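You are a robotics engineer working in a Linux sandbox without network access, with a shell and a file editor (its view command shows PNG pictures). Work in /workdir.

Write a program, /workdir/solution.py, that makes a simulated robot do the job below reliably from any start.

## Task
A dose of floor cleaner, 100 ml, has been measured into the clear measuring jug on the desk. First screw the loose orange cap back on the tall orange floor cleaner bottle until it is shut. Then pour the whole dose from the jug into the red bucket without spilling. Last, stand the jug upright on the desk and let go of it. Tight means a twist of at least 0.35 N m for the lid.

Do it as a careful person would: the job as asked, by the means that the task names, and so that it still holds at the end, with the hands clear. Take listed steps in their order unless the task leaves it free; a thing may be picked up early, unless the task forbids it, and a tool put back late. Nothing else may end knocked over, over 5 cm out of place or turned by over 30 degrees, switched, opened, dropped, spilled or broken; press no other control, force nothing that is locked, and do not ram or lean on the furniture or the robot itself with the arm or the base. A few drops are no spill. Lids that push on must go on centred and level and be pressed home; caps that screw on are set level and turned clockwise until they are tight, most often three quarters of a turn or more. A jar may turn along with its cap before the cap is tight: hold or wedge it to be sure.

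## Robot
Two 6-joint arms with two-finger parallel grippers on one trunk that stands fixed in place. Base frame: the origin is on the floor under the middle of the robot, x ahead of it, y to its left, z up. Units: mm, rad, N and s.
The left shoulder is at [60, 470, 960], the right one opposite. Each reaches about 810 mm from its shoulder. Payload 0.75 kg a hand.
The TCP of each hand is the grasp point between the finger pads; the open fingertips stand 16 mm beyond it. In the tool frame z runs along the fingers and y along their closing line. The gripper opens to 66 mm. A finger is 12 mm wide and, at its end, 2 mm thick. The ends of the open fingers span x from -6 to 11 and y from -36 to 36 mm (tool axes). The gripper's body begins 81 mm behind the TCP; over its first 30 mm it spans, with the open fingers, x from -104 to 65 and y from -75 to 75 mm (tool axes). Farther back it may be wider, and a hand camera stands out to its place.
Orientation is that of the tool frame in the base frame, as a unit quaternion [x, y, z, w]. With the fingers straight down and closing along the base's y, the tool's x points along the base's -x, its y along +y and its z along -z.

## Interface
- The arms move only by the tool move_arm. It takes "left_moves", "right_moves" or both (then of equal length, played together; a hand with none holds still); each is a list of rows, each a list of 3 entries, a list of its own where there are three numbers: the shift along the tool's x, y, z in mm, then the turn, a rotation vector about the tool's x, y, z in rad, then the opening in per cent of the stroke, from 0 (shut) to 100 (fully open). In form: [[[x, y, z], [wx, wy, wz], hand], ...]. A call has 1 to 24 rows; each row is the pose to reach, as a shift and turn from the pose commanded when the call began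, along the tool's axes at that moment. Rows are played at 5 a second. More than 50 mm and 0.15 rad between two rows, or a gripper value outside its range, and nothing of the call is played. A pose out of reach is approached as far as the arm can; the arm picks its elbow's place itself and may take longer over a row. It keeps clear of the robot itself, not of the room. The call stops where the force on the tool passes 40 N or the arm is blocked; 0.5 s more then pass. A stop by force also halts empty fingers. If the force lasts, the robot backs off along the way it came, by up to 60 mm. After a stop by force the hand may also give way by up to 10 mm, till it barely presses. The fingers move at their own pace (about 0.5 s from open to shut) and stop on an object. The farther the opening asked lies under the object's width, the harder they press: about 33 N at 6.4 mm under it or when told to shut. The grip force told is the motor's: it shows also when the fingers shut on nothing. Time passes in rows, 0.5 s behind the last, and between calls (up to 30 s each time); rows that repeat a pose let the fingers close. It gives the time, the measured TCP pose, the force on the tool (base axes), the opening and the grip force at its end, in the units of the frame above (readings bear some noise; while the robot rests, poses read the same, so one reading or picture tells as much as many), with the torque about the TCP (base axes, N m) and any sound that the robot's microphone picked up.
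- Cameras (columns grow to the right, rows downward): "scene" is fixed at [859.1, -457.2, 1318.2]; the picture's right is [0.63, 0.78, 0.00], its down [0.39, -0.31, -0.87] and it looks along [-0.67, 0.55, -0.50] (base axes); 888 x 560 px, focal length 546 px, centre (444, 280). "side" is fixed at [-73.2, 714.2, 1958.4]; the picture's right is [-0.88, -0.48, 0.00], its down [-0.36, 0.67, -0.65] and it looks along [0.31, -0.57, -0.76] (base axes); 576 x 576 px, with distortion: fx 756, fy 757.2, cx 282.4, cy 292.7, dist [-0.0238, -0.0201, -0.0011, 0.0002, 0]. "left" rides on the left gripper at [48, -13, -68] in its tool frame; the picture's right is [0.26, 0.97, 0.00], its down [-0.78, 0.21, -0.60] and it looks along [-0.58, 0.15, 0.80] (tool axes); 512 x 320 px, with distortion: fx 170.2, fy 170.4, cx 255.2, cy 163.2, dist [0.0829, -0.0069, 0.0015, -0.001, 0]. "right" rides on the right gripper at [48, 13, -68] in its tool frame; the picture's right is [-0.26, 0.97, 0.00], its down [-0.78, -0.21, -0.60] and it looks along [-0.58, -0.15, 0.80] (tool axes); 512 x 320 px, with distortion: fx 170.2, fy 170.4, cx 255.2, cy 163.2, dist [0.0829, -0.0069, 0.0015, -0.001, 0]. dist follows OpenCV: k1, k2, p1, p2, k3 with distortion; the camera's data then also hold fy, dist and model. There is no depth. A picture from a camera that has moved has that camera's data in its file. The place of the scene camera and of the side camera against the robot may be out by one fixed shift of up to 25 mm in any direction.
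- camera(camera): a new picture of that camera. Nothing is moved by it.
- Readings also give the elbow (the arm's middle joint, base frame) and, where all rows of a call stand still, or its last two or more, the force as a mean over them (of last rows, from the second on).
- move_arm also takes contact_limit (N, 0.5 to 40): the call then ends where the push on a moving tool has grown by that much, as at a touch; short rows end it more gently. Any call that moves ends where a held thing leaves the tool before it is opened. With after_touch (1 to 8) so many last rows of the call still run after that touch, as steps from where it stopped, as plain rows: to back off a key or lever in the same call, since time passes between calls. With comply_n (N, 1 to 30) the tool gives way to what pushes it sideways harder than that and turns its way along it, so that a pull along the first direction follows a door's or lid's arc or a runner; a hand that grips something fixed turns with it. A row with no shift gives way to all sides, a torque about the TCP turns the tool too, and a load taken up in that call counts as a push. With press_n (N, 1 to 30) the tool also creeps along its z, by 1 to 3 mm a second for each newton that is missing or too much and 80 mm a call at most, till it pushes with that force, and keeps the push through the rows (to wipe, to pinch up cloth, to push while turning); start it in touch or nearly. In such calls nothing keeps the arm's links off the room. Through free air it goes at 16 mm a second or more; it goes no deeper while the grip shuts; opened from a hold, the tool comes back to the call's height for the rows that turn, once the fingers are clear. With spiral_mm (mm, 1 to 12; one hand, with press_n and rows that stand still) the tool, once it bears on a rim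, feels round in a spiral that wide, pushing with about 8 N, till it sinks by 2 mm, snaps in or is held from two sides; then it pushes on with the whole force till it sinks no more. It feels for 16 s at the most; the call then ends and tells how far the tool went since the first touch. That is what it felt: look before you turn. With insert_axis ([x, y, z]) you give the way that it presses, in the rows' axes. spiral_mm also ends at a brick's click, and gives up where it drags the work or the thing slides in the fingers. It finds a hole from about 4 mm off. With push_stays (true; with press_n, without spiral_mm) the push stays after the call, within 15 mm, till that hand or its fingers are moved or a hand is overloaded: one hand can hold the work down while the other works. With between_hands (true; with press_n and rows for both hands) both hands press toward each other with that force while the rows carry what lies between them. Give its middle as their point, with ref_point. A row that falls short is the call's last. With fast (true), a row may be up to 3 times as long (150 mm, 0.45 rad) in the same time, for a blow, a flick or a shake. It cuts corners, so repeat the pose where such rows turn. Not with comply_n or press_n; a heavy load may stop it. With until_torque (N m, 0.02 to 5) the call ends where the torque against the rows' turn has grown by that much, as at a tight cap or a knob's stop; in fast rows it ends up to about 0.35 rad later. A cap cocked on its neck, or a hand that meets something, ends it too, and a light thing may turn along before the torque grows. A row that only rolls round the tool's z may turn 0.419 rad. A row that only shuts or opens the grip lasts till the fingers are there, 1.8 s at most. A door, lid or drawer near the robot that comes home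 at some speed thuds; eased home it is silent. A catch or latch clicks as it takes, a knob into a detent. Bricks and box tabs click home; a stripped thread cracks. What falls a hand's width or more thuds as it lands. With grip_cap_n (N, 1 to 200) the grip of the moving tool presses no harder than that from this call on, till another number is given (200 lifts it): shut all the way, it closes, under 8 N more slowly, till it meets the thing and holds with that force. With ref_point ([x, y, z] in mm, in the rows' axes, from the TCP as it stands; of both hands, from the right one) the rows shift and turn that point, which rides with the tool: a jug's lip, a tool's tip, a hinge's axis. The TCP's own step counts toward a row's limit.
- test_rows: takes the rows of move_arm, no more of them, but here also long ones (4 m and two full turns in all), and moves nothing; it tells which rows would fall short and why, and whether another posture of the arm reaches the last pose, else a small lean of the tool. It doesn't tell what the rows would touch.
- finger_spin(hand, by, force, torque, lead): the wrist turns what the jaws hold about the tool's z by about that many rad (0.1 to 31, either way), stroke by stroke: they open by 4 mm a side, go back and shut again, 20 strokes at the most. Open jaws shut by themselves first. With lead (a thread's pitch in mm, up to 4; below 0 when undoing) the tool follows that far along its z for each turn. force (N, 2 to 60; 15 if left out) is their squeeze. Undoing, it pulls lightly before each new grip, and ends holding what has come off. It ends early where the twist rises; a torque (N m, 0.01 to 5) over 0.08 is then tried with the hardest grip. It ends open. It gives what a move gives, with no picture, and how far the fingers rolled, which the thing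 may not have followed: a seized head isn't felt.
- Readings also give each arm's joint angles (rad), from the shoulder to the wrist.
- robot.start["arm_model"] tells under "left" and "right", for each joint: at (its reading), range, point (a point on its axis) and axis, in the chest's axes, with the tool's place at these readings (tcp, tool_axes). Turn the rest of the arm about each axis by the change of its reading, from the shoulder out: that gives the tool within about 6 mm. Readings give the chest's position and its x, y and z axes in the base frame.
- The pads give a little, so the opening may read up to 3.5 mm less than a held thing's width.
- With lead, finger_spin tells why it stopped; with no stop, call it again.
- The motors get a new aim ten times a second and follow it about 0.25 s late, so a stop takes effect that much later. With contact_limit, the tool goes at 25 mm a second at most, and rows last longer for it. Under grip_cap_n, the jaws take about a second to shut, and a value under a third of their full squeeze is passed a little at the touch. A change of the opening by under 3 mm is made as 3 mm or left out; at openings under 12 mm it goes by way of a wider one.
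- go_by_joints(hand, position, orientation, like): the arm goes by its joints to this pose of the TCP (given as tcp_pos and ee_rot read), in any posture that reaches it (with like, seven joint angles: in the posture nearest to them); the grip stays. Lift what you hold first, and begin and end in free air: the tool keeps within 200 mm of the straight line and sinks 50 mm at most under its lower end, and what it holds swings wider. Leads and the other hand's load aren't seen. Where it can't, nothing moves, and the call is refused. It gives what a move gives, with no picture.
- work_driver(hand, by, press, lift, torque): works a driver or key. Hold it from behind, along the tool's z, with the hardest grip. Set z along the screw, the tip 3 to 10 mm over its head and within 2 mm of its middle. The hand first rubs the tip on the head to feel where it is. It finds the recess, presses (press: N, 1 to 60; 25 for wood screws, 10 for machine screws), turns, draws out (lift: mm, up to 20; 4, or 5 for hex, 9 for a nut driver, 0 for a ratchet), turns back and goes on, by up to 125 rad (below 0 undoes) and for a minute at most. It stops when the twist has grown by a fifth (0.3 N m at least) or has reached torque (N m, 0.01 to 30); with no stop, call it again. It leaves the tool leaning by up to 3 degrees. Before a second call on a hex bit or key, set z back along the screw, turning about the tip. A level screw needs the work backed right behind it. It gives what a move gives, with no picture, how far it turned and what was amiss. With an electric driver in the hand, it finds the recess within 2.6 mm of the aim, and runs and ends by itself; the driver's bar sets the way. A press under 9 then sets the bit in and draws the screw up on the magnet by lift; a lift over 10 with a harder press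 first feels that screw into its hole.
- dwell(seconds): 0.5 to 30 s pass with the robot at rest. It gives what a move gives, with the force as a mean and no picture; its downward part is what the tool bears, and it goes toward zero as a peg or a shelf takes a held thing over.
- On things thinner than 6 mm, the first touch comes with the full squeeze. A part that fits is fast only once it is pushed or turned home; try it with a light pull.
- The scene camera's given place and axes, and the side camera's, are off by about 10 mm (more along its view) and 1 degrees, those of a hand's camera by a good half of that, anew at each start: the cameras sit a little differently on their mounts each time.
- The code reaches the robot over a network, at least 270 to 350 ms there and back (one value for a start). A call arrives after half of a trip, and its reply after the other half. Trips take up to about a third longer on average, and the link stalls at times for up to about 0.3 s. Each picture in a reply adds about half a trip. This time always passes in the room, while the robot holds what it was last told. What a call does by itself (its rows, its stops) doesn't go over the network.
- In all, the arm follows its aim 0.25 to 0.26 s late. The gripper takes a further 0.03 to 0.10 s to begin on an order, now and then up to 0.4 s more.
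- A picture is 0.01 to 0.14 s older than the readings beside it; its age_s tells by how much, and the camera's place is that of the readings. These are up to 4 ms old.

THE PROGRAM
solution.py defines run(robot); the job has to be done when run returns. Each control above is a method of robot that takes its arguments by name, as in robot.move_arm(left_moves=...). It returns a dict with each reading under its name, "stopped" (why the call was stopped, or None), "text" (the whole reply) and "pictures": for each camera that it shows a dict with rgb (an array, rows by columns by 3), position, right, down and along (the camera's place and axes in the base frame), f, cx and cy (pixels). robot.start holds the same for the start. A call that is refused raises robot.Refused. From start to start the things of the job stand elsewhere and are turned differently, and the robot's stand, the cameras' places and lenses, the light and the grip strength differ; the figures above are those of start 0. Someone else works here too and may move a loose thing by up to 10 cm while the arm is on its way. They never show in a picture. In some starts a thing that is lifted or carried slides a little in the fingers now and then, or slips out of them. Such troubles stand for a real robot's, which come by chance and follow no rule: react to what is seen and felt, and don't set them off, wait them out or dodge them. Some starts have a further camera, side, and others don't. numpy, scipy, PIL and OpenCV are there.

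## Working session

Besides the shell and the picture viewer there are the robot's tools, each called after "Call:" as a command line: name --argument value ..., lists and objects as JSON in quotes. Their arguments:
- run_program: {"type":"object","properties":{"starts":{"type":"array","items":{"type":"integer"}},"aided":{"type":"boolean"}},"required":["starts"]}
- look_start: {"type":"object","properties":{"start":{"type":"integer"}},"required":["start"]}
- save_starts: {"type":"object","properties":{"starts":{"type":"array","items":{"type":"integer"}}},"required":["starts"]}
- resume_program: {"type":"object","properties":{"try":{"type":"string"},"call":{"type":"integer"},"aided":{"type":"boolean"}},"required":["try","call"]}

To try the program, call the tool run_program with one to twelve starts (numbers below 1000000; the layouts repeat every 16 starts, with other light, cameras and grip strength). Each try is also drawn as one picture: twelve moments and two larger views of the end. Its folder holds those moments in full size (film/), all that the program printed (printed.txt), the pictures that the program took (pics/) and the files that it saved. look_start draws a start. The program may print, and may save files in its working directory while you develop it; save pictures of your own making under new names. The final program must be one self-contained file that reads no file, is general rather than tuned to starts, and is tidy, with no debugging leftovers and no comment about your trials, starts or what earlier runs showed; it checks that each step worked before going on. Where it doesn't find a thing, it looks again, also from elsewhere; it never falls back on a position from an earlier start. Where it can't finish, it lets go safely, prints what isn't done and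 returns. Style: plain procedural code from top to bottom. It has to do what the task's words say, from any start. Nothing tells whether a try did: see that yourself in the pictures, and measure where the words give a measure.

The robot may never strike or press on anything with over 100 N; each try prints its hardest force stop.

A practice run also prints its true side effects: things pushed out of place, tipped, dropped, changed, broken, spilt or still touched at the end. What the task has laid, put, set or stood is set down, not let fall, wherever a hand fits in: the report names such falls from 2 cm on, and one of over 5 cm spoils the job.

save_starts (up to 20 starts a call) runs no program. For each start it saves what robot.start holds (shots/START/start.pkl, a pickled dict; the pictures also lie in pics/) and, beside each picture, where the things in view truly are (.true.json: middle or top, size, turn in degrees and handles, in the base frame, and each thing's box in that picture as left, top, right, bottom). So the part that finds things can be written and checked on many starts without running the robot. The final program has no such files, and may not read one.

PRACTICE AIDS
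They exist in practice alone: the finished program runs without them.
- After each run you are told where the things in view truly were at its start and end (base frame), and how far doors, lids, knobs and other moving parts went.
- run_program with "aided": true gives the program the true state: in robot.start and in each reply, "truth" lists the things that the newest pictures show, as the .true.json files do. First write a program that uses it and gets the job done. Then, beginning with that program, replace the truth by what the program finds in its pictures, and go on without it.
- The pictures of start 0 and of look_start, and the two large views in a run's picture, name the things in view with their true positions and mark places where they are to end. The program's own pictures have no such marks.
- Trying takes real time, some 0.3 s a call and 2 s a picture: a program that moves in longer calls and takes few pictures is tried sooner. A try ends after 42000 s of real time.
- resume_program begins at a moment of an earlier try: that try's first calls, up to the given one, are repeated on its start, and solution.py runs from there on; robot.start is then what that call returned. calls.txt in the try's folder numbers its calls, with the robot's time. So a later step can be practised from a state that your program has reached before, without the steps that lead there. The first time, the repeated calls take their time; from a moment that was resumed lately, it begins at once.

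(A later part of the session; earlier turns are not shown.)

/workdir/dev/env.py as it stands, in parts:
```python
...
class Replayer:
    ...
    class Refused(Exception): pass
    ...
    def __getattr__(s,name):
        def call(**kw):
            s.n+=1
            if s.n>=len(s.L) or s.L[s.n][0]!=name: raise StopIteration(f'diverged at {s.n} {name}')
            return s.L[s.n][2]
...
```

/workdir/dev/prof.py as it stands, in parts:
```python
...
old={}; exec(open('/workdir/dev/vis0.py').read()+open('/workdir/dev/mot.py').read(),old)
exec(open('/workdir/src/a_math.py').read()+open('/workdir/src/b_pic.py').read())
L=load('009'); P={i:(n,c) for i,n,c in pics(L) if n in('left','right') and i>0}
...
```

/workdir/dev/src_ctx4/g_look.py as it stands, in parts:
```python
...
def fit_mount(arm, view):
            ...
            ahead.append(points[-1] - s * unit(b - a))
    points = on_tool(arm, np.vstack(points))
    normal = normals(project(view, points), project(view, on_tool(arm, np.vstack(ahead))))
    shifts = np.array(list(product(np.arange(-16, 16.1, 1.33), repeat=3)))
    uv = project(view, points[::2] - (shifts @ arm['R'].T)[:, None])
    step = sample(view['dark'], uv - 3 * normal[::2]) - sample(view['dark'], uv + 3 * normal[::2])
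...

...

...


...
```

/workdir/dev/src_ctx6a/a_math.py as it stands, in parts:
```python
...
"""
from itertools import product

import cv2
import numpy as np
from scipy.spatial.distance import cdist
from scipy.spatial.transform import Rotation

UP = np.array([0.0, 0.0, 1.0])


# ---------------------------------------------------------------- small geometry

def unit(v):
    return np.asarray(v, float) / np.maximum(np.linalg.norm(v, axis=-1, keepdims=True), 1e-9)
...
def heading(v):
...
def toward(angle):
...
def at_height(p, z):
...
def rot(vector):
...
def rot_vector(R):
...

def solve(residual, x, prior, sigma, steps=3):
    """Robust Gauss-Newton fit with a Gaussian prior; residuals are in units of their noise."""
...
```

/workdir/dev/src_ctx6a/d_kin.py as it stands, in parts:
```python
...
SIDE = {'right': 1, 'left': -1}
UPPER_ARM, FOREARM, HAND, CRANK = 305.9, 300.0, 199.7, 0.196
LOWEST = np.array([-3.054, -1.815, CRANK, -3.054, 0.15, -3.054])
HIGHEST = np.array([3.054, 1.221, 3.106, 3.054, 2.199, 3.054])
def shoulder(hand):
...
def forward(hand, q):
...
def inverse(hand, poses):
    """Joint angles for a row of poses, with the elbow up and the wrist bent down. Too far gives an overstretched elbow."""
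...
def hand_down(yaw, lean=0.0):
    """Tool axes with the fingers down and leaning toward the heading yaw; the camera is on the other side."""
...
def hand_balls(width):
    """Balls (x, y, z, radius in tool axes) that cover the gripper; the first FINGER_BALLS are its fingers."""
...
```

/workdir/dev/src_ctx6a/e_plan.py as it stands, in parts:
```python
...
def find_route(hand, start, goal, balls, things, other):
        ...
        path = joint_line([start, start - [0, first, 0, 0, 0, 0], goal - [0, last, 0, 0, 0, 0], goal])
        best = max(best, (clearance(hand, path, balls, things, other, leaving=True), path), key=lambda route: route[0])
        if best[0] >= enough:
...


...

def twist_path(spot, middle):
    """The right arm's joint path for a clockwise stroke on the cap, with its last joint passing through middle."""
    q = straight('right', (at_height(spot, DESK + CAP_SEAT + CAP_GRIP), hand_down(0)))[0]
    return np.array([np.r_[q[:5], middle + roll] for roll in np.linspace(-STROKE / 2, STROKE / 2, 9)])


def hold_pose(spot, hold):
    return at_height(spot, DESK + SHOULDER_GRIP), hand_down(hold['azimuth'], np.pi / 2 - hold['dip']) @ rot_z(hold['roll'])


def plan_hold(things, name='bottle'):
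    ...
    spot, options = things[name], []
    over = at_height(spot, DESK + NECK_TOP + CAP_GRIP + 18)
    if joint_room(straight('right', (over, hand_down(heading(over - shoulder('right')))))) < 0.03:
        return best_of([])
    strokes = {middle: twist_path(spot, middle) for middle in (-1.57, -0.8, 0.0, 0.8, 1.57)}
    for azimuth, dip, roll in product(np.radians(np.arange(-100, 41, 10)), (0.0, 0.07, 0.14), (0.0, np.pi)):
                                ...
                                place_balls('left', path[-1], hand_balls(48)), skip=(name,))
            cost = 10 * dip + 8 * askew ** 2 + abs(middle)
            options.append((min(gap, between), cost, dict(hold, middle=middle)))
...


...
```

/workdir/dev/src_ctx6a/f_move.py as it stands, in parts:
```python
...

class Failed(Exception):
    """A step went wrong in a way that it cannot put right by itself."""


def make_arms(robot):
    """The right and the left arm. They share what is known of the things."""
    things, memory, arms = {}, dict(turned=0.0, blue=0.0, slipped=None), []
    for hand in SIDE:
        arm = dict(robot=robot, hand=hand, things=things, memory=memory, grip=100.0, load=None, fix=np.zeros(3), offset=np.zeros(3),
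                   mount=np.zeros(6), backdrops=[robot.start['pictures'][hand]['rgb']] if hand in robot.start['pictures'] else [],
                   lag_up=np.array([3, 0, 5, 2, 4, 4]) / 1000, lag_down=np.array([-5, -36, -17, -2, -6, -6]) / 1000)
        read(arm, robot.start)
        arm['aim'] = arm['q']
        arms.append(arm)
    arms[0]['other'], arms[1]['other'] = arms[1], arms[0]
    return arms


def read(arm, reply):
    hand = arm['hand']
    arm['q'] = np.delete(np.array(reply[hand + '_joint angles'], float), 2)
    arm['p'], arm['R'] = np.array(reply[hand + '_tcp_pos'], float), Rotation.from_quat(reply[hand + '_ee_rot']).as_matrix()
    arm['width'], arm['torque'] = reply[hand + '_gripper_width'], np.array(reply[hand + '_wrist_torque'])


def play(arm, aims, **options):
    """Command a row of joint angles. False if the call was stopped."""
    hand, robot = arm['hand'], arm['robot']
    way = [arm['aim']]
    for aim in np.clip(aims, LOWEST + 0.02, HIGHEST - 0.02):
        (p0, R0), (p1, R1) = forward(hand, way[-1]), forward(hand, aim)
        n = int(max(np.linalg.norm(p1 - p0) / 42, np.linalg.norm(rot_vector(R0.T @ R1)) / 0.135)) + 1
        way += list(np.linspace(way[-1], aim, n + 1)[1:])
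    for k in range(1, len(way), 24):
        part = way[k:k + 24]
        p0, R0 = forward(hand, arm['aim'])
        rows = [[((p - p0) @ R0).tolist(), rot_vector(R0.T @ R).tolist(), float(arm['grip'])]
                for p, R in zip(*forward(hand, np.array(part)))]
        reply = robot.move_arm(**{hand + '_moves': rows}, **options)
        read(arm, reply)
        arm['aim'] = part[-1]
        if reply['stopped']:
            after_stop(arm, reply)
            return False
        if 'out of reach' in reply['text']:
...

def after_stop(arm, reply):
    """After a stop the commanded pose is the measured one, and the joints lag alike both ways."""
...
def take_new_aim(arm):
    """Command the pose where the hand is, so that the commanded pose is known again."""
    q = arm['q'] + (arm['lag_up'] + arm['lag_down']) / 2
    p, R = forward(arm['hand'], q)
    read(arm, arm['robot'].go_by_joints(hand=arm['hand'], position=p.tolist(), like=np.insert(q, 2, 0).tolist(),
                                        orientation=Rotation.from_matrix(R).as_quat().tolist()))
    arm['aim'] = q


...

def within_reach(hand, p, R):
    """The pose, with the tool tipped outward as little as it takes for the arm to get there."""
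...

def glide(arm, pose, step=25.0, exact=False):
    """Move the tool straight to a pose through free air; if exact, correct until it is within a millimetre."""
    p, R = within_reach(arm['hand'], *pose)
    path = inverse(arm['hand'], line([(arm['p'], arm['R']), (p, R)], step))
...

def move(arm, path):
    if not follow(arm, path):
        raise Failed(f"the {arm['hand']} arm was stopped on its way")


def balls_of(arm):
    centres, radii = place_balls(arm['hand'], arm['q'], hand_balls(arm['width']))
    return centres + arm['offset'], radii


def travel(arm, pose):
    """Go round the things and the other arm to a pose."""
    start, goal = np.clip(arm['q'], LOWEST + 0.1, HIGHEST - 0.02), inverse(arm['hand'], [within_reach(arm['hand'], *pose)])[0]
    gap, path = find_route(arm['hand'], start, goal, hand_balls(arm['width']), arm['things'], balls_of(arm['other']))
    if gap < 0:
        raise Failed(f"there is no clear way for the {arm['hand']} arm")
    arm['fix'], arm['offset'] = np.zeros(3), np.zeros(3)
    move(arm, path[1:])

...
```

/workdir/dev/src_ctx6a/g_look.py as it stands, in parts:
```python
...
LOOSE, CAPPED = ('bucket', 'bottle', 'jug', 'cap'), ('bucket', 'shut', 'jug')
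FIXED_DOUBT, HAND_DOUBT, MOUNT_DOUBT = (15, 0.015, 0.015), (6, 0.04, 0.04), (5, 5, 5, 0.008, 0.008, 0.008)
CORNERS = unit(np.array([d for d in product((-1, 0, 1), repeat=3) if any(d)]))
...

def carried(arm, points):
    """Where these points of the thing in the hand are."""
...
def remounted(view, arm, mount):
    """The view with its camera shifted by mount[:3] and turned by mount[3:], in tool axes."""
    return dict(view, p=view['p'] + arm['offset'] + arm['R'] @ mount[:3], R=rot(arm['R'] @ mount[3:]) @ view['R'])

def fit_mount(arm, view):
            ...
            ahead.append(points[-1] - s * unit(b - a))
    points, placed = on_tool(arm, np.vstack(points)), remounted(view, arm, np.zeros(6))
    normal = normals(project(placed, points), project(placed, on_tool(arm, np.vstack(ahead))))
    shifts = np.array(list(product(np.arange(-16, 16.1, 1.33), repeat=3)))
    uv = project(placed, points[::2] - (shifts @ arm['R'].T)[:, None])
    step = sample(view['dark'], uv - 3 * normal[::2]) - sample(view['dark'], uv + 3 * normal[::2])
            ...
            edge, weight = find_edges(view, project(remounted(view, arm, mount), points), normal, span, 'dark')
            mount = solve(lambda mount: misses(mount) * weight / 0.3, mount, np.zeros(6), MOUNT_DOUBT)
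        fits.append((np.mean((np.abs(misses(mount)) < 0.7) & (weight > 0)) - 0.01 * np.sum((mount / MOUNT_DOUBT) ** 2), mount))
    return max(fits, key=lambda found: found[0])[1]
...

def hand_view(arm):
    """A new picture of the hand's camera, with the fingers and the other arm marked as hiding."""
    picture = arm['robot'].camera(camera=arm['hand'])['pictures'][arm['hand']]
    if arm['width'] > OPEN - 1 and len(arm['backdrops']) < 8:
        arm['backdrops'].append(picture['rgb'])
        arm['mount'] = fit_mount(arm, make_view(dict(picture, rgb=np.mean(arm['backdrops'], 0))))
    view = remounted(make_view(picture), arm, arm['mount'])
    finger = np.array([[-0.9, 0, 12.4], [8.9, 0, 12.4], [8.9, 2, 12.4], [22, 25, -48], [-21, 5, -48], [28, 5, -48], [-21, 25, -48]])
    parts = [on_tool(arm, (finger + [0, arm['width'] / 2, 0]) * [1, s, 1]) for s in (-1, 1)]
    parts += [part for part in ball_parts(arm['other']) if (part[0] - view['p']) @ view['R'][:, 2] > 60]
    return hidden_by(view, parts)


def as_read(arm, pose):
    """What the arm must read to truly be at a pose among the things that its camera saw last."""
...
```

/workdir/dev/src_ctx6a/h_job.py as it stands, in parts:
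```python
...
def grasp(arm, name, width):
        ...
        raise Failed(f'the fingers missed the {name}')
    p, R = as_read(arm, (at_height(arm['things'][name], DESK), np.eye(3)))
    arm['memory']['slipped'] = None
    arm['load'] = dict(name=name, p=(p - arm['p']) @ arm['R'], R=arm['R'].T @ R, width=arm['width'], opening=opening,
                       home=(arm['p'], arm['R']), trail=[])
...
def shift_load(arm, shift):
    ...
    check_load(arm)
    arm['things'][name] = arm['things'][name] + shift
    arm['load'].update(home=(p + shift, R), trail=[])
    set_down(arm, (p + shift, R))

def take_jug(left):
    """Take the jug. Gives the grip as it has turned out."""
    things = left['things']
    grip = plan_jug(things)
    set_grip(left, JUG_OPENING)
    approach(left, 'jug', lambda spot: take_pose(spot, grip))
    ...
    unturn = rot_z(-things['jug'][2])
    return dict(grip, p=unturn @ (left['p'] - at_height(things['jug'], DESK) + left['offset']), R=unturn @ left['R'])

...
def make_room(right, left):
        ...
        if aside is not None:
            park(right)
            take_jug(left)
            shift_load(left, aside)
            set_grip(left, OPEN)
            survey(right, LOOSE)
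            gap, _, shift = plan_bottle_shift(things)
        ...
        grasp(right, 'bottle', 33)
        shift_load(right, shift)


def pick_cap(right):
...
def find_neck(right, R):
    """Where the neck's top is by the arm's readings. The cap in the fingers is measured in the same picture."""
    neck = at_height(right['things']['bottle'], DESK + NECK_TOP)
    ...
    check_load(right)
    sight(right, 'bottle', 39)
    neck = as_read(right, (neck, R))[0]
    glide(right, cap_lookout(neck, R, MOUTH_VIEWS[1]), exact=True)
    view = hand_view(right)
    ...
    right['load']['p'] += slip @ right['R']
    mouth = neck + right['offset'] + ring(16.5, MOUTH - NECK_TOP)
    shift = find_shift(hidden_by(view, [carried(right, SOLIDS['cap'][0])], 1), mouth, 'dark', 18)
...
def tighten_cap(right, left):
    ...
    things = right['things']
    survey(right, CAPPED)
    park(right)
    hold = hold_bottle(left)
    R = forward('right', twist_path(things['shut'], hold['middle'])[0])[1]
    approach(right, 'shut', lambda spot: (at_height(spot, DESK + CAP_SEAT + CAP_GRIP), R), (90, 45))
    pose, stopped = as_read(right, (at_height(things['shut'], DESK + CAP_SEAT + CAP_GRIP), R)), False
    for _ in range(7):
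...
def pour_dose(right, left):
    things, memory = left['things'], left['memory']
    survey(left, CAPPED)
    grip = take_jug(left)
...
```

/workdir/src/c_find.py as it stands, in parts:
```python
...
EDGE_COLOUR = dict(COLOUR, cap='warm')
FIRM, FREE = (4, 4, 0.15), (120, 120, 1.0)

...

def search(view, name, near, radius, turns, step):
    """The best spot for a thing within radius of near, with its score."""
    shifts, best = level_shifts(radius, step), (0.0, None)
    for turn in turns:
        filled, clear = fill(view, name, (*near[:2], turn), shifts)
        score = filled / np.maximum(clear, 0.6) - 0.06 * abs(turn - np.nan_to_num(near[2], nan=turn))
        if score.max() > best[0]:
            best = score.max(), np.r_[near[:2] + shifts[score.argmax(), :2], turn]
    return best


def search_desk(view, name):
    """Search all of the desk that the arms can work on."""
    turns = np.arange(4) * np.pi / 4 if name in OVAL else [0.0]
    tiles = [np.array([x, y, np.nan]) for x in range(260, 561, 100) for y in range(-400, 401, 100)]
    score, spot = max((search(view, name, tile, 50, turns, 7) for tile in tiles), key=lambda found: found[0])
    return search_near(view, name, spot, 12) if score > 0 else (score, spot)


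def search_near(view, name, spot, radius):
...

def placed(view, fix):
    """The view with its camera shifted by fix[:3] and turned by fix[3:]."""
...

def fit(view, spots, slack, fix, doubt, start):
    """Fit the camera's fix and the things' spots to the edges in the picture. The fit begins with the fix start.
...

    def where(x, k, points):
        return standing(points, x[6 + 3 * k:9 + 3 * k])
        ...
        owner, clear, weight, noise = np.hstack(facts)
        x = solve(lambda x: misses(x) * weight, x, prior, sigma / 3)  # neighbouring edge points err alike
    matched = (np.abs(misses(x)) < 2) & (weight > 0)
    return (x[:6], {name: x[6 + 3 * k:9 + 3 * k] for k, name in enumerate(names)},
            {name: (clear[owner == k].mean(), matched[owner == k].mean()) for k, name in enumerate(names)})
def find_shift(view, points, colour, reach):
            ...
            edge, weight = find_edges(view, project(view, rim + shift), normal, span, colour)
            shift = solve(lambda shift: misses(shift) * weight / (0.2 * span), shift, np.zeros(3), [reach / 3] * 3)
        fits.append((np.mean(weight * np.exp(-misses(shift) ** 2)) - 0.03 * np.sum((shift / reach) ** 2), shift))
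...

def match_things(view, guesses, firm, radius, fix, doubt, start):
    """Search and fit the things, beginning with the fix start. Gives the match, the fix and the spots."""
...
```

```bash
cd /workdir
cat > /tmp/ed.py <<'E'
exec(open('/workdir/dev/sub.py').read())
between('src/a_math.py','def solve(',None,'''def solve(residual, x, prior, doubt):
    """Robust Gauss-Newton fit from x, with a prior of covariance doubt; residuals are in units of their noise.

    Gives the fit and its covariance."""
    root = np.linalg.cholesky(doubt)
    for _ in range(3):
        r = residual(x)
        J = np.column_stack([(residual(x + 1e-3 * d) - r) * 1e3 for d in root.T])
        w = 1 / (1 + (r / 2) ** 2)
        gain = root @ np.linalg.inv(J.T @ (J * w[:, None]) + np.eye(len(x)))
        x = x - gain @ (J.T @ (w * r) + np.linalg.solve(root, x - prior))
    return x, gain @ root.T


def variances(*sigmas):
    return np.diag(np.square(sigmas))


''')
sub('src/a_math.py','from scipy.spatial.distance','from scipy.linalg import block_diag\nfrom scipy.spatial.distance')
sub('src/c_find.py','FIRM, FREE = (4, 4, 0.15), (120, 120, 1.0)','KNOWN_DOUBT, NEW_DOUBT = variances(4, 4, 0.12), variances(120, 120, 1.0)',
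 'shift, np.zeros(3), [reach / 3] * 3)','shift, np.zeros(3), np.eye(3) * (reach / 3) ** 2)[0]')
between('src/c_find.py','def search(view','def placed(','''def search(view, name, near, radius, turns, step):
    """The best spot for a thing within radius of near, after its score."""
    shifts, found = level_shifts(radius, step), []
    for turn in turns:
        filled, clear = fill(view, name, (*near[:2], turn), shifts)
        score = filled / np.maximum(clear, 0.6)
        found.append((score.max(), np.r_[near[:2] + shifts[score.argmax(), :2], turn]))
    return max(found, key=itemgetter(0))


def search_desk(view, name):
    """Search all of the desk that the arms can work on."""
    turns = np.arange(8 if name in OVAL else 1) * np.pi / 8
    tiles = product(range(260, 561, 100), range(-400, 401, 100))
    spot = max((search(view, name, tile, 50, turns[::2], 7) for tile in tiles), key=itemgetter(0))[1]
    return search(view, name, spot, 12, turns, 3)


''')
between('src/c_find.py','def fit(view','    def where(','''def fit(view, spots, known, doubt, start):
    """Fit the camera's fix, which has the covariance doubt, and the things' spots to the edges in the picture.

    Gives the fix, its covariance, the spots and, for each thing, the shares of its edges that are in view and that matched."""
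    names = list(spots)
    prior = np.concatenate([np.zeros(6), *spots.values()])
    doubt = block_diag(doubt, *(KNOWN_DOUBT if name in known else NEW_DOUBT for name in names))
    x = np.r_[start, prior[6:]]

''')
sub('src/c_find.py','x = solve(lambda x: misses(x) * weight, x, prior, sigma / 3)  # neighbouring edge points err alike','x, left_over = solve(lambda x: misses(x) * weight, x, prior, doubt / ALIKE)',
 'return (x[:6], {name','return (x[:6], ALIKE * left_over[:6, :6], {name',
 'KNOWN_DOUBT, NEW_DOUBT = var','ALIKE = 9  # so many neighbouring edge points err alike, and count as one\nKNOWN_DOUBT, NEW_DOUBT = var',
 'key=lambda found: found[0]','key=itemgetter(0)')
between('src/c_find.py','def match_things',None,'''def match_things(view, known, wanted, doubt, tip):
    """Search and fit the things, beginning with the camera tipped by so much. Gives the match and what find_things gives."""
    spots, start = dict(known), np.r_[0, 0, 0, tip]
    if known:
        spread = np.sqrt(max(doubt[0, 0], doubt[1, 1]) + 200 ** 2 * max(doubt[3, 3], doubt[4, 4]) + KNOWN_DOUBT[0, 0])
        shifts = level_shifts(min(3 * spread, 75), 3)
        score = sum(fill(placed(view, start), name, spot, shifts)[0] for name, spot in known.items())
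        start[:3] = -shifts[(score - 0.02 * np.sum((shifts / spread) ** 2, 1)).argmax()]
    for name in sorted(wanted, key=lambda name: name in LOW):
        tall = [part for other in spots if name in LOW and other not in LOW for part in solid(other, spots[other])]
        score, spot = search_desk(hidden_by(placed(view, start), tall, 1), name)
        if score > 0.38:
            spots[name] = spot
    while spots:
        fix, left_over, fitted, shares = fit(view, spots, known, doubt, start)
        match = {name: matched / max(in_view, 0.2 if name in known else 0.4) for name, (in_view, matched) in shares.items()}
        worst = min(match, key=match.get)
        if match[worst] > 0.4:
            return sum(np.sqrt(matched) for _, matched in shares.values()) - 0.02 * fix @ np.linalg.solve(doubt, fix), fix, left_over, fitted
        del spots[worst]
    return -np.inf, np.zeros(6), doubt, {}


def find_things(view, known, wanted, doubt):
    """Find the known things near their spots, which tells where the camera truly is, and the wanted ones anywhere on the desk.

    Gives the camera's fix, its covariance and the spots of the things found."""
    tips = [(0, 0, 0)] + [(0.045, 0, 0), (-0.045, 0, 0), (0, 0.045, 0), (0, -0.045, 0)] * int(doubt[3, 3] + doubt[4, 4] > 0.03 ** 2)
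    return max((match_things(view, known, wanted, doubt, tip) for tip in tips), key=itemgetter(0))[1:]


''')
sub('src/a_math.py','from itertools import product\n','from itertools import product\nfrom operator import itemgetter\n')
sub('src/e_plan.py','key=lambda route: route[0]','key=itemgetter(0)')

# ---- moving
between('src/f_move.py','def make_arms','def after_stop','''def make_arms(robot):
    """The right and the left arm. They share what is known of the things."""
    things, memory, arms = {}, dict(turned=0.0, blue=0.0, slipped=None), []
    for hand in SIDE:
        arm = dict(robot=robot, hand=hand, things=things, memory=memory, grip=100.0, load=None, bias=np.zeros(6), doubt=BIAS_DOUBT,
                   mount=np.zeros(6), backdrops=[robot.start['pictures'][hand]['rgb']] if hand in robot.start['pictures'] else [],
                   lag_up=np.array([3, 0, 5, 2, 4, 4]) / 1000, lag_down=np.array([-5, -36, -17, -2, -6, -6]) / 1000)
        read(arm, robot.start)
        arm['aim'] = arm['q']
        arms.append(arm)
    arms[0]['other'], arms[1]['other'] = arms[1], arms[0]
    return arms


def read(arm, reply):
    """Take over the arm's readings. Each joint truly stands a bias from its reading, which the hand's camera finds out."""
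    hand = arm['hand']
    q = np.delete(np.array(reply[hand + '_joint angles'], float), 2)
    arm['reply'], arm['q'], arm['width'] = reply, q + arm['bias'], reply[hand + '_gripper_width']
    p, arm['R'] = forward(hand, arm['q'])
    arm['p'] = p + reply[hand + '_tcp_pos'] - forward(hand, q)[0]


def play(arm, aims, **options):
    """Command a row of joint angles. False if the call was stopped."""
    hand, robot = arm['hand'], arm['robot']
    way = [arm['aim'] - arm['bias']]
    for aim in np.clip(aims - arm['bias'], LOWEST + 0.02, HIGHEST - 0.02):
        (p0, R0), (p1, R1) = forward(hand, way[-1]), forward(hand, aim)
        n = int(max(np.linalg.norm(p1 - p0) / 42, np.linalg.norm(rot_vector(R0.T @ R1)) / 0.135)) + 1
        way += list(np.linspace(way[-1], aim, n + 1)[1:])
    for k in range(1, len(way), 24):
        part, (p0, R0) = way[k:k + 24], forward(hand, way[k - 1])
        rows = [[((p - p0) @ R0).tolist(), rot_vector(R0.T @ R).tolist(), float(arm['grip'])]
                for p, R in zip(*forward(hand, np.array(part)))]
        reply = robot.move_arm(**{hand + '_moves': rows}, **options)
        read(arm, reply)
        arm['aim'] = part[-1] + arm['bias']
        if reply['stopped']:
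            after_stop(arm, reply)
            return False
        if 'out of reach' in reply['text']:
            take_new_aim(arm)
            return False
    return True


''')
sub('src/f_move.py','class Failed','BIAS_DOUBT = variances(0.022, 0.01, 0.012, 0.035, 0.03, 0.028)\n\n\nclass Failed',
"""    q = arm['q'] + (arm['lag_up'] + arm['lag_down']) / 2
""","""    q = arm['q'] - arm['bias'] + (arm['lag_up'] + arm['lag_down']) / 2
""","    arm['aim'] = q\n","    arm['aim'] = q + arm['bias']\n",
"""    arm['fix'], arm['offset'] = np.zeros(3), np.zeros(3)
""","",
"within_reach(arm['hand'], *pose)","within_reach(arm, *pose)")
between('src/f_move.py','def within_reach','def glide','''def within_reach(arm, p, R):
    """The pose, with the tool tipped outward as little as it takes for the arm to get there."""
    axis = np.cross(R[:, 2], toward(heading(p - shoulder(arm['hand']))))
    for angle in np.arange(0, 0.4, 0.01):
        if joint_room(inverse(arm['hand'], [(p, rot(angle * axis) @ R)]) - arm['bias']) > 0:
            return p, rot(angle * axis) @ R
    raise Failed('a pose is out of reach')


''')
between('src/f_move.py','def move(arm','def travel','''def move(arm, path):
    """Follow a joint path through free air. With the elbow nearly straight, friction alone can stop a call; then it goes on."""
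    for _ in range(4):
        if follow(arm, path):
            return
        if arm['q'][2] > 1.05:
            break
        path = path[np.linalg.norm(path - arm['q'], axis=1).argmin():]
    raise Failed(f"the {arm['hand']} arm was stopped on its way")


def balls_of(arm):
    return place_balls(arm['hand'], arm['q'], hand_balls(arm['width']))


''')

# ---- looking
between('src/g_look.py','FIXED_DOUBT','def carried','''FIXED_DOUBT = variances(0.01, 0.01, 15, 0.015, 0.015, 1e-5)
MOUNT_DOUBT = variances(5, 5, 5, 0.008, 0.008, 0.008)
BIAS_WANDER = variances(0.003, 0.003, 0.003, 0.006, 0.006, 0.006)
CORNERS = unit(np.array([d for d in product((-1, 0, 1), repeat=3) if any(d)]))


def on_tool(arm, points):
    return arm['p'] + np.asarray(points, float) @ arm['R'].T


''')
sub('src/g_look.py',"return dict(view, p=view['p'] + arm['offset'] + arm['R'] @ mount[:3], R=rot(arm['R'] @ mount[3:]) @ view['R'])","return placed(view, np.r_[arm['R'] @ mount[:3], arm['R'] @ mount[3:]])",
"""    points, placed = on_tool(arm, np.vstack(points)), remounted(view, arm, np.zeros(6))
    normal = normals(project(placed, points), project(placed, on_tool""","""    points = on_tool(arm, np.vstack(points))
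    normal = normals(project(view, points), project(view, on_tool""","project(placed, points[::2]","project(view, points[::2]",
"mount, np.zeros(6), MOUNT_DOUBT)","mount, np.zeros(6), MOUNT_DOUBT)[0]","np.sum((mount / MOUNT_DOUBT) ** 2)","np.sum(mount ** 2 / np.diag(MOUNT_DOUBT))",'key=lambda found: found[0]','key=itemgetter(0)')
between('src/g_look.py','def hand_view',"    finger = np.array",'''def hand_view(arm):
    """A new picture of the hand's camera, with the fingers and the other arm marked as hiding."""
    hand = arm['hand']
    read(arm, arm['robot'].camera(camera=hand))
    picture, turn = arm['reply']['pictures'][hand], arm['R'] @ forward(hand, arm['q'] - arm['bias'])[1].T
    picture = dict(picture, position=arm['p'] + turn @ np.subtract(picture['position'], arm['reply'][hand + '_tcp_pos']),
                   **{axis: turn @ picture[axis] for axis in ('right', 'down', 'along')})
    if arm['width'] > OPEN - 1 and len(arm['backdrops']) < 8:
        arm['backdrops'].append(picture['rgb'])
        arm['mount'] = fit_mount(arm, make_view(dict(picture, rgb=np.mean(arm['backdrops'], 0))))
    view = remounted(make_view(picture), arm, arm['mount'])
''')
between('src/g_look.py','def as_read',None,'''def note(arm, view, spots, shift=0.0):
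    """Note where the things are in this view. The jug's heading goes by all views since the last survey."""
    if 'jug' in spots:
        arm['memory']['votes'] += handle_votes(view, spots)
    arm['things'].update({name: spot + shift for name, spot in spots.items()})
    if 'jug' in spots:
        arm['things']['jug'][2] = jug_heading(arm['memory']['votes'])[0]


def look(arm, needed=None, wanted=(), adrift=1.0):
    """Look with the hand's camera, and correct the joints' bias and the things' spots by a Kalman step.

    The known things may all be adrift together by so many mm. Gives the names of the things seen."""
    things, (p, R) = arm['things'], forward(arm['hand'], np.vstack([arm['q'], arm['q'] + 1e-4 * np.eye(6)]))
    view = hidden_by(hand_view(arm), [carried(arm, part) for part in SOLIDS[arm['load']['name']]] if arm['load'] else [], 0)
    turns = rot_vector(R[1:] @ R[0].T)
    motion = 1e4 * np.hstack([p[1:] - p[0] + np.cross(turns, view['p'] - p[0]), turns]).T
    doubt, drift = arm['doubt'] + BIAS_WANDER, variances(adrift, adrift, 0.5, 0.001, 0.001, 0.001)
    before = motion @ doubt @ motion.T + drift
    fix, after, spots = find_things(view, {name: things[name] for name in things if name not in wanted}, wanted, before)
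    if needed and needed not in spots:
        raise Failed(f'the {needed} is not where it was')
    note(arm, placed(view, fix), spots)
    shift, gain = at_height(drift @ np.linalg.solve(before, fix), 0), doubt @ motion.T @ np.linalg.inv(before)
    things.update({name: spot - shift for name, spot in things.items()})
    arm.update(bias=arm['bias'] + gain @ fix, aim=arm['aim'] + gain @ fix, doubt=doubt - gain @ (before - after) @ gain.T)
    read(arm, arm['reply'])
    return set(spots)


def fixed_view(arm, camera):
    view = make_view(arm['robot'].camera(camera=camera)['pictures'][camera])
    return hidden_by(view, ball_parts(arm) + ball_parts(arm['other']), 1)


def check_unmoved(arm, names):
    """Make sure, as far as the fixed cameras see, that these things still stand where they did at the last survey."""
    names, shifts = set(names), level_shifts(111, 3)
    near = np.linalg.norm(shifts, axis=1) < 10
    for camera, (fix, spots) in arm['memory']['fixed'].items():
        view = placed(fixed_view(arm, camera), fix) if names & set(spots) else None
        for name in names & set(spots):
            tall = [part for other in spots if name in LOW and other not in LOW for part in solid(other, spots[other])]
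            filled, clear = fill(hidden_by(view, tall, 0), name, spots[name], shifts)
            if clear[near].min() > 0.4:
                names.remove(name)
                if filled.max() > 1.15 * filled[near].max() + 0.1:
                    raise Failed(f'the {name} has been moved')


def lookout(arm, target, aside):
    """A high pose from which the hand's camera has the target ahead of its fingers."""
    outward = target[:2] - shoulder(arm['hand'])[:2]
    back = np.clip(np.linalg.norm(outward) - 400, 40, 240)
    return at_height(target[:2] - back * unit(outward), 1120), hand_down(heading(outward) + aside, back / 550)


def survey(right, left, names):
    """Find these things with the fixed cameras. Then look at them from above with each hand, from several places if need be."""
    things, memory = right['things'], right['memory']
    for arm in (left, right):
        park(arm)
        arm['doubt'] = 0.9 * arm['doubt'] + 0.1 * BIAS_DOUBT
    memory.update(votes=np.zeros(len(HEADINGS)), fixed={})
    things.clear()
    for camera in ('side', 'scene'):
        if camera in right['robot'].start['pictures']:
            view = fixed_view(right, camera)
            fix, _, spots = find_things(view, {}, names, FIXED_DOUBT)
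            memory['fixed'] = {camera: (fix, spots), **memory['fixed']}
            apart = [at_height(things[name] - spots[name], 0) for name in spots if name in things]
            note(right, placed(view, fix), spots, np.median(apart, 0) if len(apart) > 1 else 0.0)
    unseen = set(names)
    for attempt, aside in enumerate((0.0, -0.3, 0.5, -0.6, 0.0, 0.0, 0.0)):
        spots = sorted((things[name] for name in unseen if name in things), key=itemgetter(1))
        travel(right, lookout(right, spots[0] if spots and attempt < 4 else np.array([380.0, 200.0 * (attempt % 3) - 280]), aside))
        wanted = [name for name in unseen if name not in things or attempt > 3 and name != 'jug']
        unseen -= look(right, wanted=wanted, adrift=20 if unseen == set(names) else 4)
        if jug_heading(memory['votes'])[1] < 6 - 0.8 * attempt:
            unseen.add('jug')
        if attempt and not unseen:
            break
    else:
        raise Failed(f"the {' and the '.join(sorted(unseen))} cannot be found")


def take_bearings(left):
    """Bring the left hand over the things, to learn the bias of its joints before it goes in among them."""
    park(left['other'])
    for aside in (0.5, 0.0):
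        travel(left, lookout(left, left['things']['jug'], aside))
        look(left)


def approach(arm, name, pose_at, distances=(110, 45)):
    """Close in along the tool's axis on the pose that pose_at gives for a thing's spot, looking and correcting on the way."""
    things = arm['things']
    travel(arm, backed(pose_at(things[name]), distances[0]))
    check_unmoved(arm, things)
    for distance in (*distances[1:], 12):
        look(arm, name)
        glide(arm, backed(pose_at(things[name]), distance), exact=True)
    glide(arm, pose_at(things[name]), step=4)


''')
E
python3 /tmp/ed.py; cat > /tmp/l.py <<'E'
exec(open('/workdir/dev/env.py').read())
for r in ('032_start2','032_start3','032_start4','032_start5'):
    L=load('runs/'+r); E=[];F=[]
    for n,kw,o in L:
        for h in SIDE:
            q=np.delete(np.array(o[h+'_joint angles']),2); E.append(forward(h,q)[0]-o[h+'_tcp_pos'])
            if h+'_moves' in kw: F.append((q[2],np.linalg.norm(o[h+'_force'])))
    F=np.array(F); print(r,np.abs(E).max(0),np.mean(E,0),[(a,int(((F[:,0]>a)&(F[:,0]<a+.2)).sum()),int(F[(F[:,0]>a)&(F[:,0]<a+.2),1].max(initial=0))) for a in (.2,.4,.6,.8,1.,1.2,1.4)])
print([k for k in L[2][2]],L[2][0], [k for k in L[4][2]][:5],L[4][0])
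E
python3 /tmp/l.py
```

```text
Traceback (most recent call last):
  File "/tmp/l.py", line 6, in <module>
    q=np.delete(np.array(o[h+'_joint angles']),2); E.append(forward(h,q)[0]-o[h+'_tcp_pos'])
                         ~^^^^^^^^^^^^^^^^^^^
KeyError: 'right_joint angles'
```

```bash
cd /workdir && sed -i "s/        for h in SIDE:/        for h in SIDE if n!='camera' else ():/" /tmp/l.py; python3 /tmp/l.py
```

```text
032_start2 [0.73 0.73 1.21] [-0.04 -0.05  0.12] [(0.2, 16, 20), (0.4, 42, 39), (0.6, 47, 38), (0.8, 15, 36), (1.0, 54, 31), (1.2, 50, 26), (1.4, 16, 20)]
032_start3 [0.77 0.69 1.01] [ 0.   -0.1   0.03] [(0.2, 1, 5), (0.4, 4, 26), (0.6, 6, 29), (0.8, 27, 31), (1.0, 18, 24), (1.2, 65, 23), (1.4, 27, 21)]
032_start4 [1.04 0.77 1.37] [-0.02  0.06  0.1 ] [(0.2, 6, 20), (0.4, 7, 36), (0.6, 39, 37), (0.8, 30, 37), (1.0, 35, 30), (1.2, 123, 25), (1.4, 19, 22)]
032_start5 [0.77 0.64 1.46] [-0.04 -0.01  0.03] [(0.2, 1, 27), (0.4, 2, 32), (0.6, 3, 33), (0.8, 6, 32), (1.0, 38, 28), (1.2, 44, 23), (1.4, 16, 19)]
['stopped', 'text', 'taken', 'truth', 'pictures'] camera ['stopped', 'text', 't', 'left_tcp_pos', 'left_ee_rot'] move_arm
```

```bash
cd /workdir && cat > /tmp/l.py <<'E'
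exec(open('/workdir/dev/env.py').read())
L=load('runs/032_start2')
for i in list(range(20,30))+list(range(70,76)):
    n,kw,o=L[i]
    if n!='camera': print(i,len(kw.get('right_moves',[])),o['t'],o['right_tcp_pos'],o['right_force'],np.delete(o['right_joint angles'],2)[:3],o['right_gripper_width'],(o['stopped'] or '')[:200])
print(L[25][2]['text'][:420])
E
python3 /tmp/l.py
```

```text
20 4 35.8 [459.5, -58.6, 973.0] [0.0, 0.9, 5.4] [0.85 0.7  0.82] 32.8 
21 5 37.6 [457.7, -60.9, 978.6] [-24.3, -26.1, -14.2] [0.84 0.7  0.79] 32.8 
22 2 38.9 [461.6, -58.5, 995.4] [-9.8, -10.9, -15.2] [0.84 0.71 0.73] 32.8 
23 2 40.1 [461.6, -58.5, 989.5] [20.8, 22.1, 2.9] [0.85 0.7  0.75] 32.8 
24 2 41.3 [459.2, -59.0, 985.7] [2.6, 1.5, -9.3] [0.85 0.7  0.77] 32.8 
25 9 42.7 [448.7, -59.4, 975.4] [-22.1, -23.9, -15.6] [0.86 0.69 0.83] 32.8 stopped in row 3 (right hand): the force on the tool passed its limit at 40 N (the readings are from after the stop); the commanded pose is now the measured one
26 0 44.3 [449.3, -59.4, 974.4] [-19.7, -22.4, -13.3] [0.86 0.69 0.83] 32.8 
27 3 45.8 [461.6, -58.5, 975.0] [-23.6, -24.3, -12.3] [0.84 0.73 0.76] 32.8 
28 2 47.5 [459.0, -59.8, 974.7] [-8.2, -9.9, -4.9] [0.85 0.71 0.79] 32.8 stopped in row 2 (right hand): the force on the tool passed its limit at 40 N (the readings are from after the stop); the commanded pose is now the measured one
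29 3 48.9 [458.9, -59.0, 981.2] [-15.2, -16.7, -15.3] [0.85 0.71 0.77] 32.8 
70 2 116.0 [454.2, -60.2, 975.6] [20.3, 23.5, -3.5] [0.85 0.69 0.81] 32.8 
71 2 117.2 [452.4, -61.3, 980.6] [1.2, -0.6, -15.5] [0.85 0.69 0.8 ] 32.8 
72 9 119.9 [409.4, -61.4, 993.5] [13.2, 16.6, -4.5] [0.92 0.53 1.05] 32.8 
73 2 121.1 [408.5, -60.4, 990.6] [-5.6, -8.0, -3.8] [0.92 0.53 1.05] 32.8 
74 2 122.3 [409.2, -59.4, 980.5] [-17.9, -21.5, -13.1] [0.92 0.55 1.05] 32.8 
75 2 123.6 [411.3, -59.9, 983.6] [0.3, -0.5, -15.3] [0.92 0.55 1.04] 32.8 
t: 42.7
left_tcp_pos: [242.6, 440.8, 1174.0]
left_ee_rot: [0.001, 1.0, 0.001, 0.012]
left_force: [1.9, -0.6, 5.0]
left_wrist_torque: [0.07, 0.48, -0.01]
left_gripper_width: 66.0
left_grip_force: 0.1
left_joint angles: [0.164, -0.508, 0.0, 1.656, -0.005, 1.969, 0.159]
left_elbow: [-32.0, 485.0, 1250.9]
right_tcp_pos: [448.7, -59.4, 975.4]
right_ee_rot: [-0.131, 0.986, 0.0, 0.098]
right_force: [-22.1, -23.9, -15.6]
rig
```

```bash
cd /workdir && cat > /tmp/ed.py <<'E'
exec(open('/workdir/dev/sub.py').read())
sub('src/g_look.py',"""    read(arm, arm['robot'].camera(camera=hand))
    picture, turn = arm['reply']['pictures'][hand], arm['R']""","""    picture = arm['robot'].camera(camera=hand)['pictures'][hand]
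    turn = arm['R']""")
H='src/h_job.py'
sub(H,"""    p, R = as_read(arm, (at_height(arm['things'][name], DESK), np.eye(3)))
""","""    p = at_height(arm['things'][name], DESK)
""","R=arm['R'].T @ R, width","R=arm['R'].T, width"," + left['offset'])",")",
"""    grip = plan_jug(things)
    set_grip(left, JUG_OPENING)""","""    take_bearings(left)
    grip = plan_jug(things)
    set_grip(left, JUG_OPENING)""",
"""            park(right)
            take_jug(left)""","""            take_jug(left)""",
"survey(right, LOOSE)","survey(right, left, LOOSE)",
"""        shift_load(right, shift)
""","""        shift_load(right, shift)
        survey(right, left, LOOSE)
""",
"""    sight(right, 'bottle', 39)
    neck = as_read(right, (neck, R))[0]
""","""    check_unmoved(right, right['things'])
    look(right, 'bottle')
    neck = at_height(right['things']['bottle'], DESK + NECK_TOP)
""","neck + right['offset'] + ring","neck + ring","Where the neck's top is by the arm's readings.","Where the neck's top is.",
"""    survey(right, CAPPED)
    park(right)
""","""    survey(right, left, CAPPED)
    take_bearings(left)
""","as_read(right, (at_height(things['shut'], DESK + CAP_SEAT + CAP_GRIP), R)), False","(at_height(things['shut'], DESK + CAP_SEAT + CAP_GRIP), R), False",
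"survey(left, CAPPED)","survey(right, left, CAPPED)",
"""    arm['things'][name] = arm['things'][name] + shift
""","""    arm['things'][name] = arm['things'][name] + shift
""")
P='src/e_plan.py'
between(P,'def twist_path','def hold_pose','''def twist_path(spot, middle):
    """The right arm's joint path for a clockwise stroke on the cap, with its last joint passing through middle."""
    p = at_height(spot, DESK + CAP_SEAT + CAP_GRIP)
    q = straight('right', within_reach('right', (p, hand_down(heading(p - shoulder('right')))), margin=0.08))[0]
    return np.array([np.r_[q[:5], middle + roll] for roll in np.linspace(-STROKE / 2, STROKE / 2, 9)])


''')
sub(P,"""    over = at_height(spot, DESK + NECK_TOP + CAP_GRIP + 18)
    if joint_room(straight('right', (over, hand_down(heading(over - shoulder('right')))))) < 0.03:
        return best_of([])
""","""    spare = UPPER_ARM + FOREARM - np.linalg.norm(at_height(spot, DESK + CAP_SEAT + CAP_GRIP + HAND) - shoulder('right'))
    if spare < (8 if name == 'bottle' else -25):
        return best_of([])
""","cost = 10 * dip + 8 * askew ** 2 + abs(middle)","cost = 10 * dip + 8 * askew ** 2 + abs(middle) + max(0, 35 - spare) / 2")
between('src/f_move.py','def within_reach','def glide','')
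sub('src/f_move.py',"within_reach(arm, *pose)","within_reach(arm['hand'], pose, arm['bias'])","""

class Failed(Exception):
    \"\"\"A step went wrong in a way that it cannot put right by itself.\"\"\"
""","")
sub('src/a_math.py',"UP = np.array([0.0, 0.0, 1.0])\n","""UP = np.array([0.0, 0.0, 1.0])


class Failed(Exception):
    \"\"\"A step went wrong in a way that it cannot put right by itself.\"\"\"
""")
open('/workdir/src/d_kin.py','a').write('''def within_reach(hand, pose, bias=0.0, margin=0.0):
    """The pose, with the tool tipped outward as little as it takes for the arm to get there."""
    p, R = pose
    axis = np.cross(R[:, 2], toward(heading(p - shoulder(hand))))
    for angle in np.arange(0, 0.5, 0.01):
        if joint_room(inverse(hand, [(p, rot(angle * axis) @ R)]) - bias) > margin:
            return p, rot(angle * axis) @ R
    raise Failed('a pose is out of reach')


''')
E
python3 /tmp/ed.py; cat dev/plantest.py; grep -n "as_read\|offset\|sight\|levelled\|'torque'" src/*.py; head -12 src/f_move.py
```

```text
exec(open('/workdir/dev/env.py').read())
for st in range(16):
  try:
    T=layout(st); t=time.time()
    if st==6: T['jug'][1]=T['bucket'][1]-208
    g0,_,sh=plan_bottle_shift(T); T=dict(T,bottle=T['bottle']+sh)
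    gc,_,R=plan_cap(T)
    g,c,p=plan_hold(T); ask=abs(wrap(2*(p['azimuth']-T['bottle'][2])))/2
    o='%2d cap %2.0f lean %4.1f sh %s hold %.0f az %.0f ask %.0f dip %.2f roll %.0f mid %.1f |'%(st,gc,-R[2,0],sh[:2].round(),g,np.degrees(p['azimuth']),np.degrees(ask),p['dip'],p['roll'],p['middle'])
    del T['cap']
    g=plan_jug(T); gp,c,(carry,pour)=plan_pour(T,g)
    P=inverse('left',jug_poses(g,carry+pour))
    print(o,'pours %.0f R20 %.2f gap %.0f'%(np.degrees(g['pours']),g['R'][2,0],gp),(carry[2]-carry[0])[:4],'room %.2f'%joint_room(P),'%.1fs'%(time.time()-t))
  except Failed as e: print(o,e)
src/h_job.py:131:    draws the rocking bottle into line and is levelled."""
# ---------------------------------------------------------------- moving an arm

BIAS_DOUBT = variances(0.022, 0.01, 0.012, 0.035, 0.03, 0.028)


def make_arms(robot):
    """The right and the left arm. They share what is known of the things."""
    things, memory, arms = {}, dict(turned=0.0, blue=0.0, slipped=None), []
    for hand in SIDE:
        arm = dict(robot=robot, hand=hand, things=things, memory=memory, grip=100.0, load=None, bias=np.zeros(6), doubt=BIAS_DOUBT,
                   mount=np.zeros(6), backdrops=[robot.start['pictures'][hand]['rgb']] if hand in robot.start['pictures'] else [],
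                   lag_up=np.array([3, 0, 5, 2, 4, 4]) / 1000, lag_down=np.array([-5, -36, -17, -2, -6, -6]) / 1000)
```

```bash
cd /workdir && cat > /tmp/ed.py <<'E'
exec(open('/workdir/dev/sub.py').read())
between('src/g_look.py',"        spots = sorted((things[name] for name in unseen",'def take_bearings','''        spots = sorted((things[name] for name in unseen or ['jug'] if name in things), key=itemgetter(1))
        travel(right, lookout(right, spots[0] if spots and attempt < 4 else np.array([380.0, 200.0 * (attempt % 3) - 280]), aside))
        wanted = [name for name in unseen if name not in things or attempt > 3]
        unseen -= look(right, wanted=wanted, adrift=20 if unseen == set(names) else 4)
        if attempt and not unseen and jug_heading(memory['votes'])[1] > 6 - 0.8 * attempt:
            return
    raise Failed(f"the {' and the '.join(sorted(unseen)) or 'handle of the jug'} cannot be found")


''')
sub('src/e_plan.py','else -25):','else -14):')
E
python3 /tmp/ed.py
cat > dev/wrap.py <<'E'
_run, _feel, _blue, _stroke, _hook, _grasp = run, feel_down, blue_in_jug, stroke, hook_cap, grasp
AH = []
def tru(arm):
    return {t['name'].split()[-1]: t for t in arm['robot'].last.get('truth') or []}
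def hook_cap(right, R, ahead, neck):
    AH[:] = [ahead]; ok = _hook(right, R, ahead, neck); AH.clear(); print(' hook', ok, '#%d' % right['robot'].n); return ok
def feel_down(arm, lowest):
    r = _feel(arm, lowest); o = ' f%s%.0f' % ('' if r else '-no', arm['p'][2] - lowest)
    if AH and 'truth' in arm['robot'].start:
        T = {t['name'].split()[-1]: t for t in arm['robot'].r.camera(camera='right').get('truth') or []}
        if 'lid' in T and 'bottle' in T:
            c = np.array(T['lid']['centre']); d = c - T['bottle']['centre']
            o += ' u%.0f s%.0f z%.0f t%d' % (d @ AH[0], d @ np.cross(UP, AH[0]), c[2], T['lid']['tilt'])
    print(o, end=';'); return r
def blue_in_jug(left):
    b = _blue(left); print(' blue %.2f' % b, end=';'); return b
def stroke(right, pose, turn):
    r = _stroke(right, pose, turn); print(' %.2f%s' % (r[0], '!' * r[1]), end=''); return r
def grasp(arm, name, width):
    try: _grasp(arm, name, width)
    finally: print(' %s#%d w%.1f' % (name, arm['robot'].n, arm['width']), end=';')
def run(robot): _run(Log(robot))
E
cat > dev/log.py <<'E'
import pickle
class Log:
    def __init__(self, robot):
        self.r = robot; self.start = robot.start; self.Refused = robot.Refused; self.n = 0; self.last = robot.start
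        self.f = open('log.pkl', 'wb'); pickle.dump(('start', {}, robot.start), self.f)
    def __getattr__(self, name):
        fn = getattr(self.r, name)
        def call(**kw):
            try: out = fn(**kw)
            except self.Refused as e: pickle.dump(('refused', kw, str(e)), self.f); self.n += 1; raise
            self.n += 1
            if name != 'camera': self.last = out
            if name != 'camera' and (out.get('stopped') and 'torque grew' not in out['stopped'] or 'out of reach' in out['text']): print(' !%d' % self.n, (out.get('stopped') or ': reach').split(': ')[1][:22], end=';')
            pickle.dump((name, kw, out), self.f); self.f.flush()
            return out
        return call
E
python3 - <<'E'
exec(open('/workdir/dev/sub.py').read())
sub('dev/env.py',"""            if s.n>=len(s.L) or s.L[s.n][0]!=name""","""            if s.n<len(s.L) and s.L[s.n][0]=='refused': raise s.Refused(s.L[s.n][2])
            if s.n>=len(s.L) or s.L[s.n][0]!=name""")
E
python3 dev/plantest.py; dev/build.sh dev/log.py dev/wrap.py
```

```text
 0 cap 35 lean  0.0 sh [0. 0.] hold 16 az -20 ask 31 dip 0.00 roll 3 mid 0.0 | pours 0 R20 -0.43 gap 25 [  0.   0. 210.   0.] room 0.27 0.7s
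 1 cap 24 lean -0.2 sh [0. 0.] hold 16 az -10 ask 8 dip 0.07 roll 0 mid 0.0 | pours 0 R20 -0.43 gap 24 [-60.   0. 150.   0.] room 0.33 0.9s
 2 cap 19 lean -0.4 sh [ -0. -44.] hold 24 az -10 ask 10 dip 0.07 roll 3 mid 0.0 | pours -115 R20 -0.22 gap 25 [  0.     0.   210.    -0.35] room 0.23 1.3s
 3 cap 35 lean  0.2 sh [0. 0.] hold 24 az -30 ask 13 dip 0.07 roll 3 mid 0.0 | pours 0 R20 -0.43 gap 25 [  0. -25. 210.   0.] room 0.32 0.9s
 4 cap 31 lean -0.4 sh [-19. -11.] hold 24 az -30 ask 22 dip 0.07 roll 3 mid 0.0 | pours 0 R20 -0.43 gap 25 [  0. -25. 210.   0.] room 0.30 1.3s
 5 cap 29 lean  0.2 sh [0. 0.] hold 24 az -30 ask 4 dip 0.00 roll 3 mid 0.0 | pours -138 R20 -0.22 gap 6 [-30. -20. 150.   0.] room 0.09 0.8s
 6 cap 30 lean  0.2 sh [0. 0.] hold 19 az -20 ask 27 dip 0.00 roll 3 mid 0.0 | pours 0 R20 -0.43 gap 25 [  0. -25. 210.   0.] room 0.34 0.8s
 7 cap 35 lean  0.2 sh [0. 0.] hold 24 az -10 ask 19 dip 0.07 roll 3 mid 0.0 | pours -115 R20 -0.22 gap 25 [-30. -20. 150.   0.] room 0.36 1.0s
 8 cap 30 lean  0.2 sh [0. 0.] hold 24 az 0 ask 69 dip 0.07 roll 3 mid 0.0 | pours 0 R20 -0.43 gap 25 [  0. -25. 150.   0.] room 0.36 1.0s
 9 cap 22 lean  0.0 sh [38. 22.] hold 16 az -30 ask 82 dip 0.07 roll 3 mid 0.0 | pours 0 R20 -0.43 gap 24 [  0.   0. 210.   0.] room 0.24 4.5s
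10 cap 34 lean  0.2 sh [0. 0.] hold 25 az -20 ask 81 dip 0.00 roll 0 mid 0.0 | pours 0 R20 -0.43 gap 25 [  0. -25. 210.   0.] room 0.34 0.9s
11 cap 34 lean  0.2 sh [-11. -19.] hold 16 az -20 ask 63 dip 0.07 roll 0 mid 0.0 | pours -115 R20 -0.22 gap 25 [-60.     0.   150.    -0.31] room 0.39 4.1s
12 cap 41 lean  0.2 sh [-22.   0.] hold 15 az -40 ask 77 dip 0.07 roll 0 mid 0.0 | pours 0 R20 -0.43 gap 25 [  0. -25. 210.   0.] room 0.25 1.1s
13 cap 19 lean  0.0 sh [ 0. 22.] hold 16 az -30 ask 69 dip 0.00 roll 0 mid 0.0 | pours 0 R20 -0.43 gap 25 [  0. -25. 210.   0.] room 0.22 4.1s
14 cap 27 lean  0.2 sh [-19. -11.] hold 24 az -20 ask 21 dip 0.07 roll 3 mid 0.0 | pours 0 R20 -0.43 gap 25 [  0. -25. 150.   0.] room 0.37 2.7s
15 cap 25 lean -0.2 sh [22.  0.] hold 24 az -20 ask 76 dip 0.07 roll 3 mid 0.0 | pours 0 R20 -0.43 gap 25 [  0. -25. 210.   0.] room 0.34 4.0s
```

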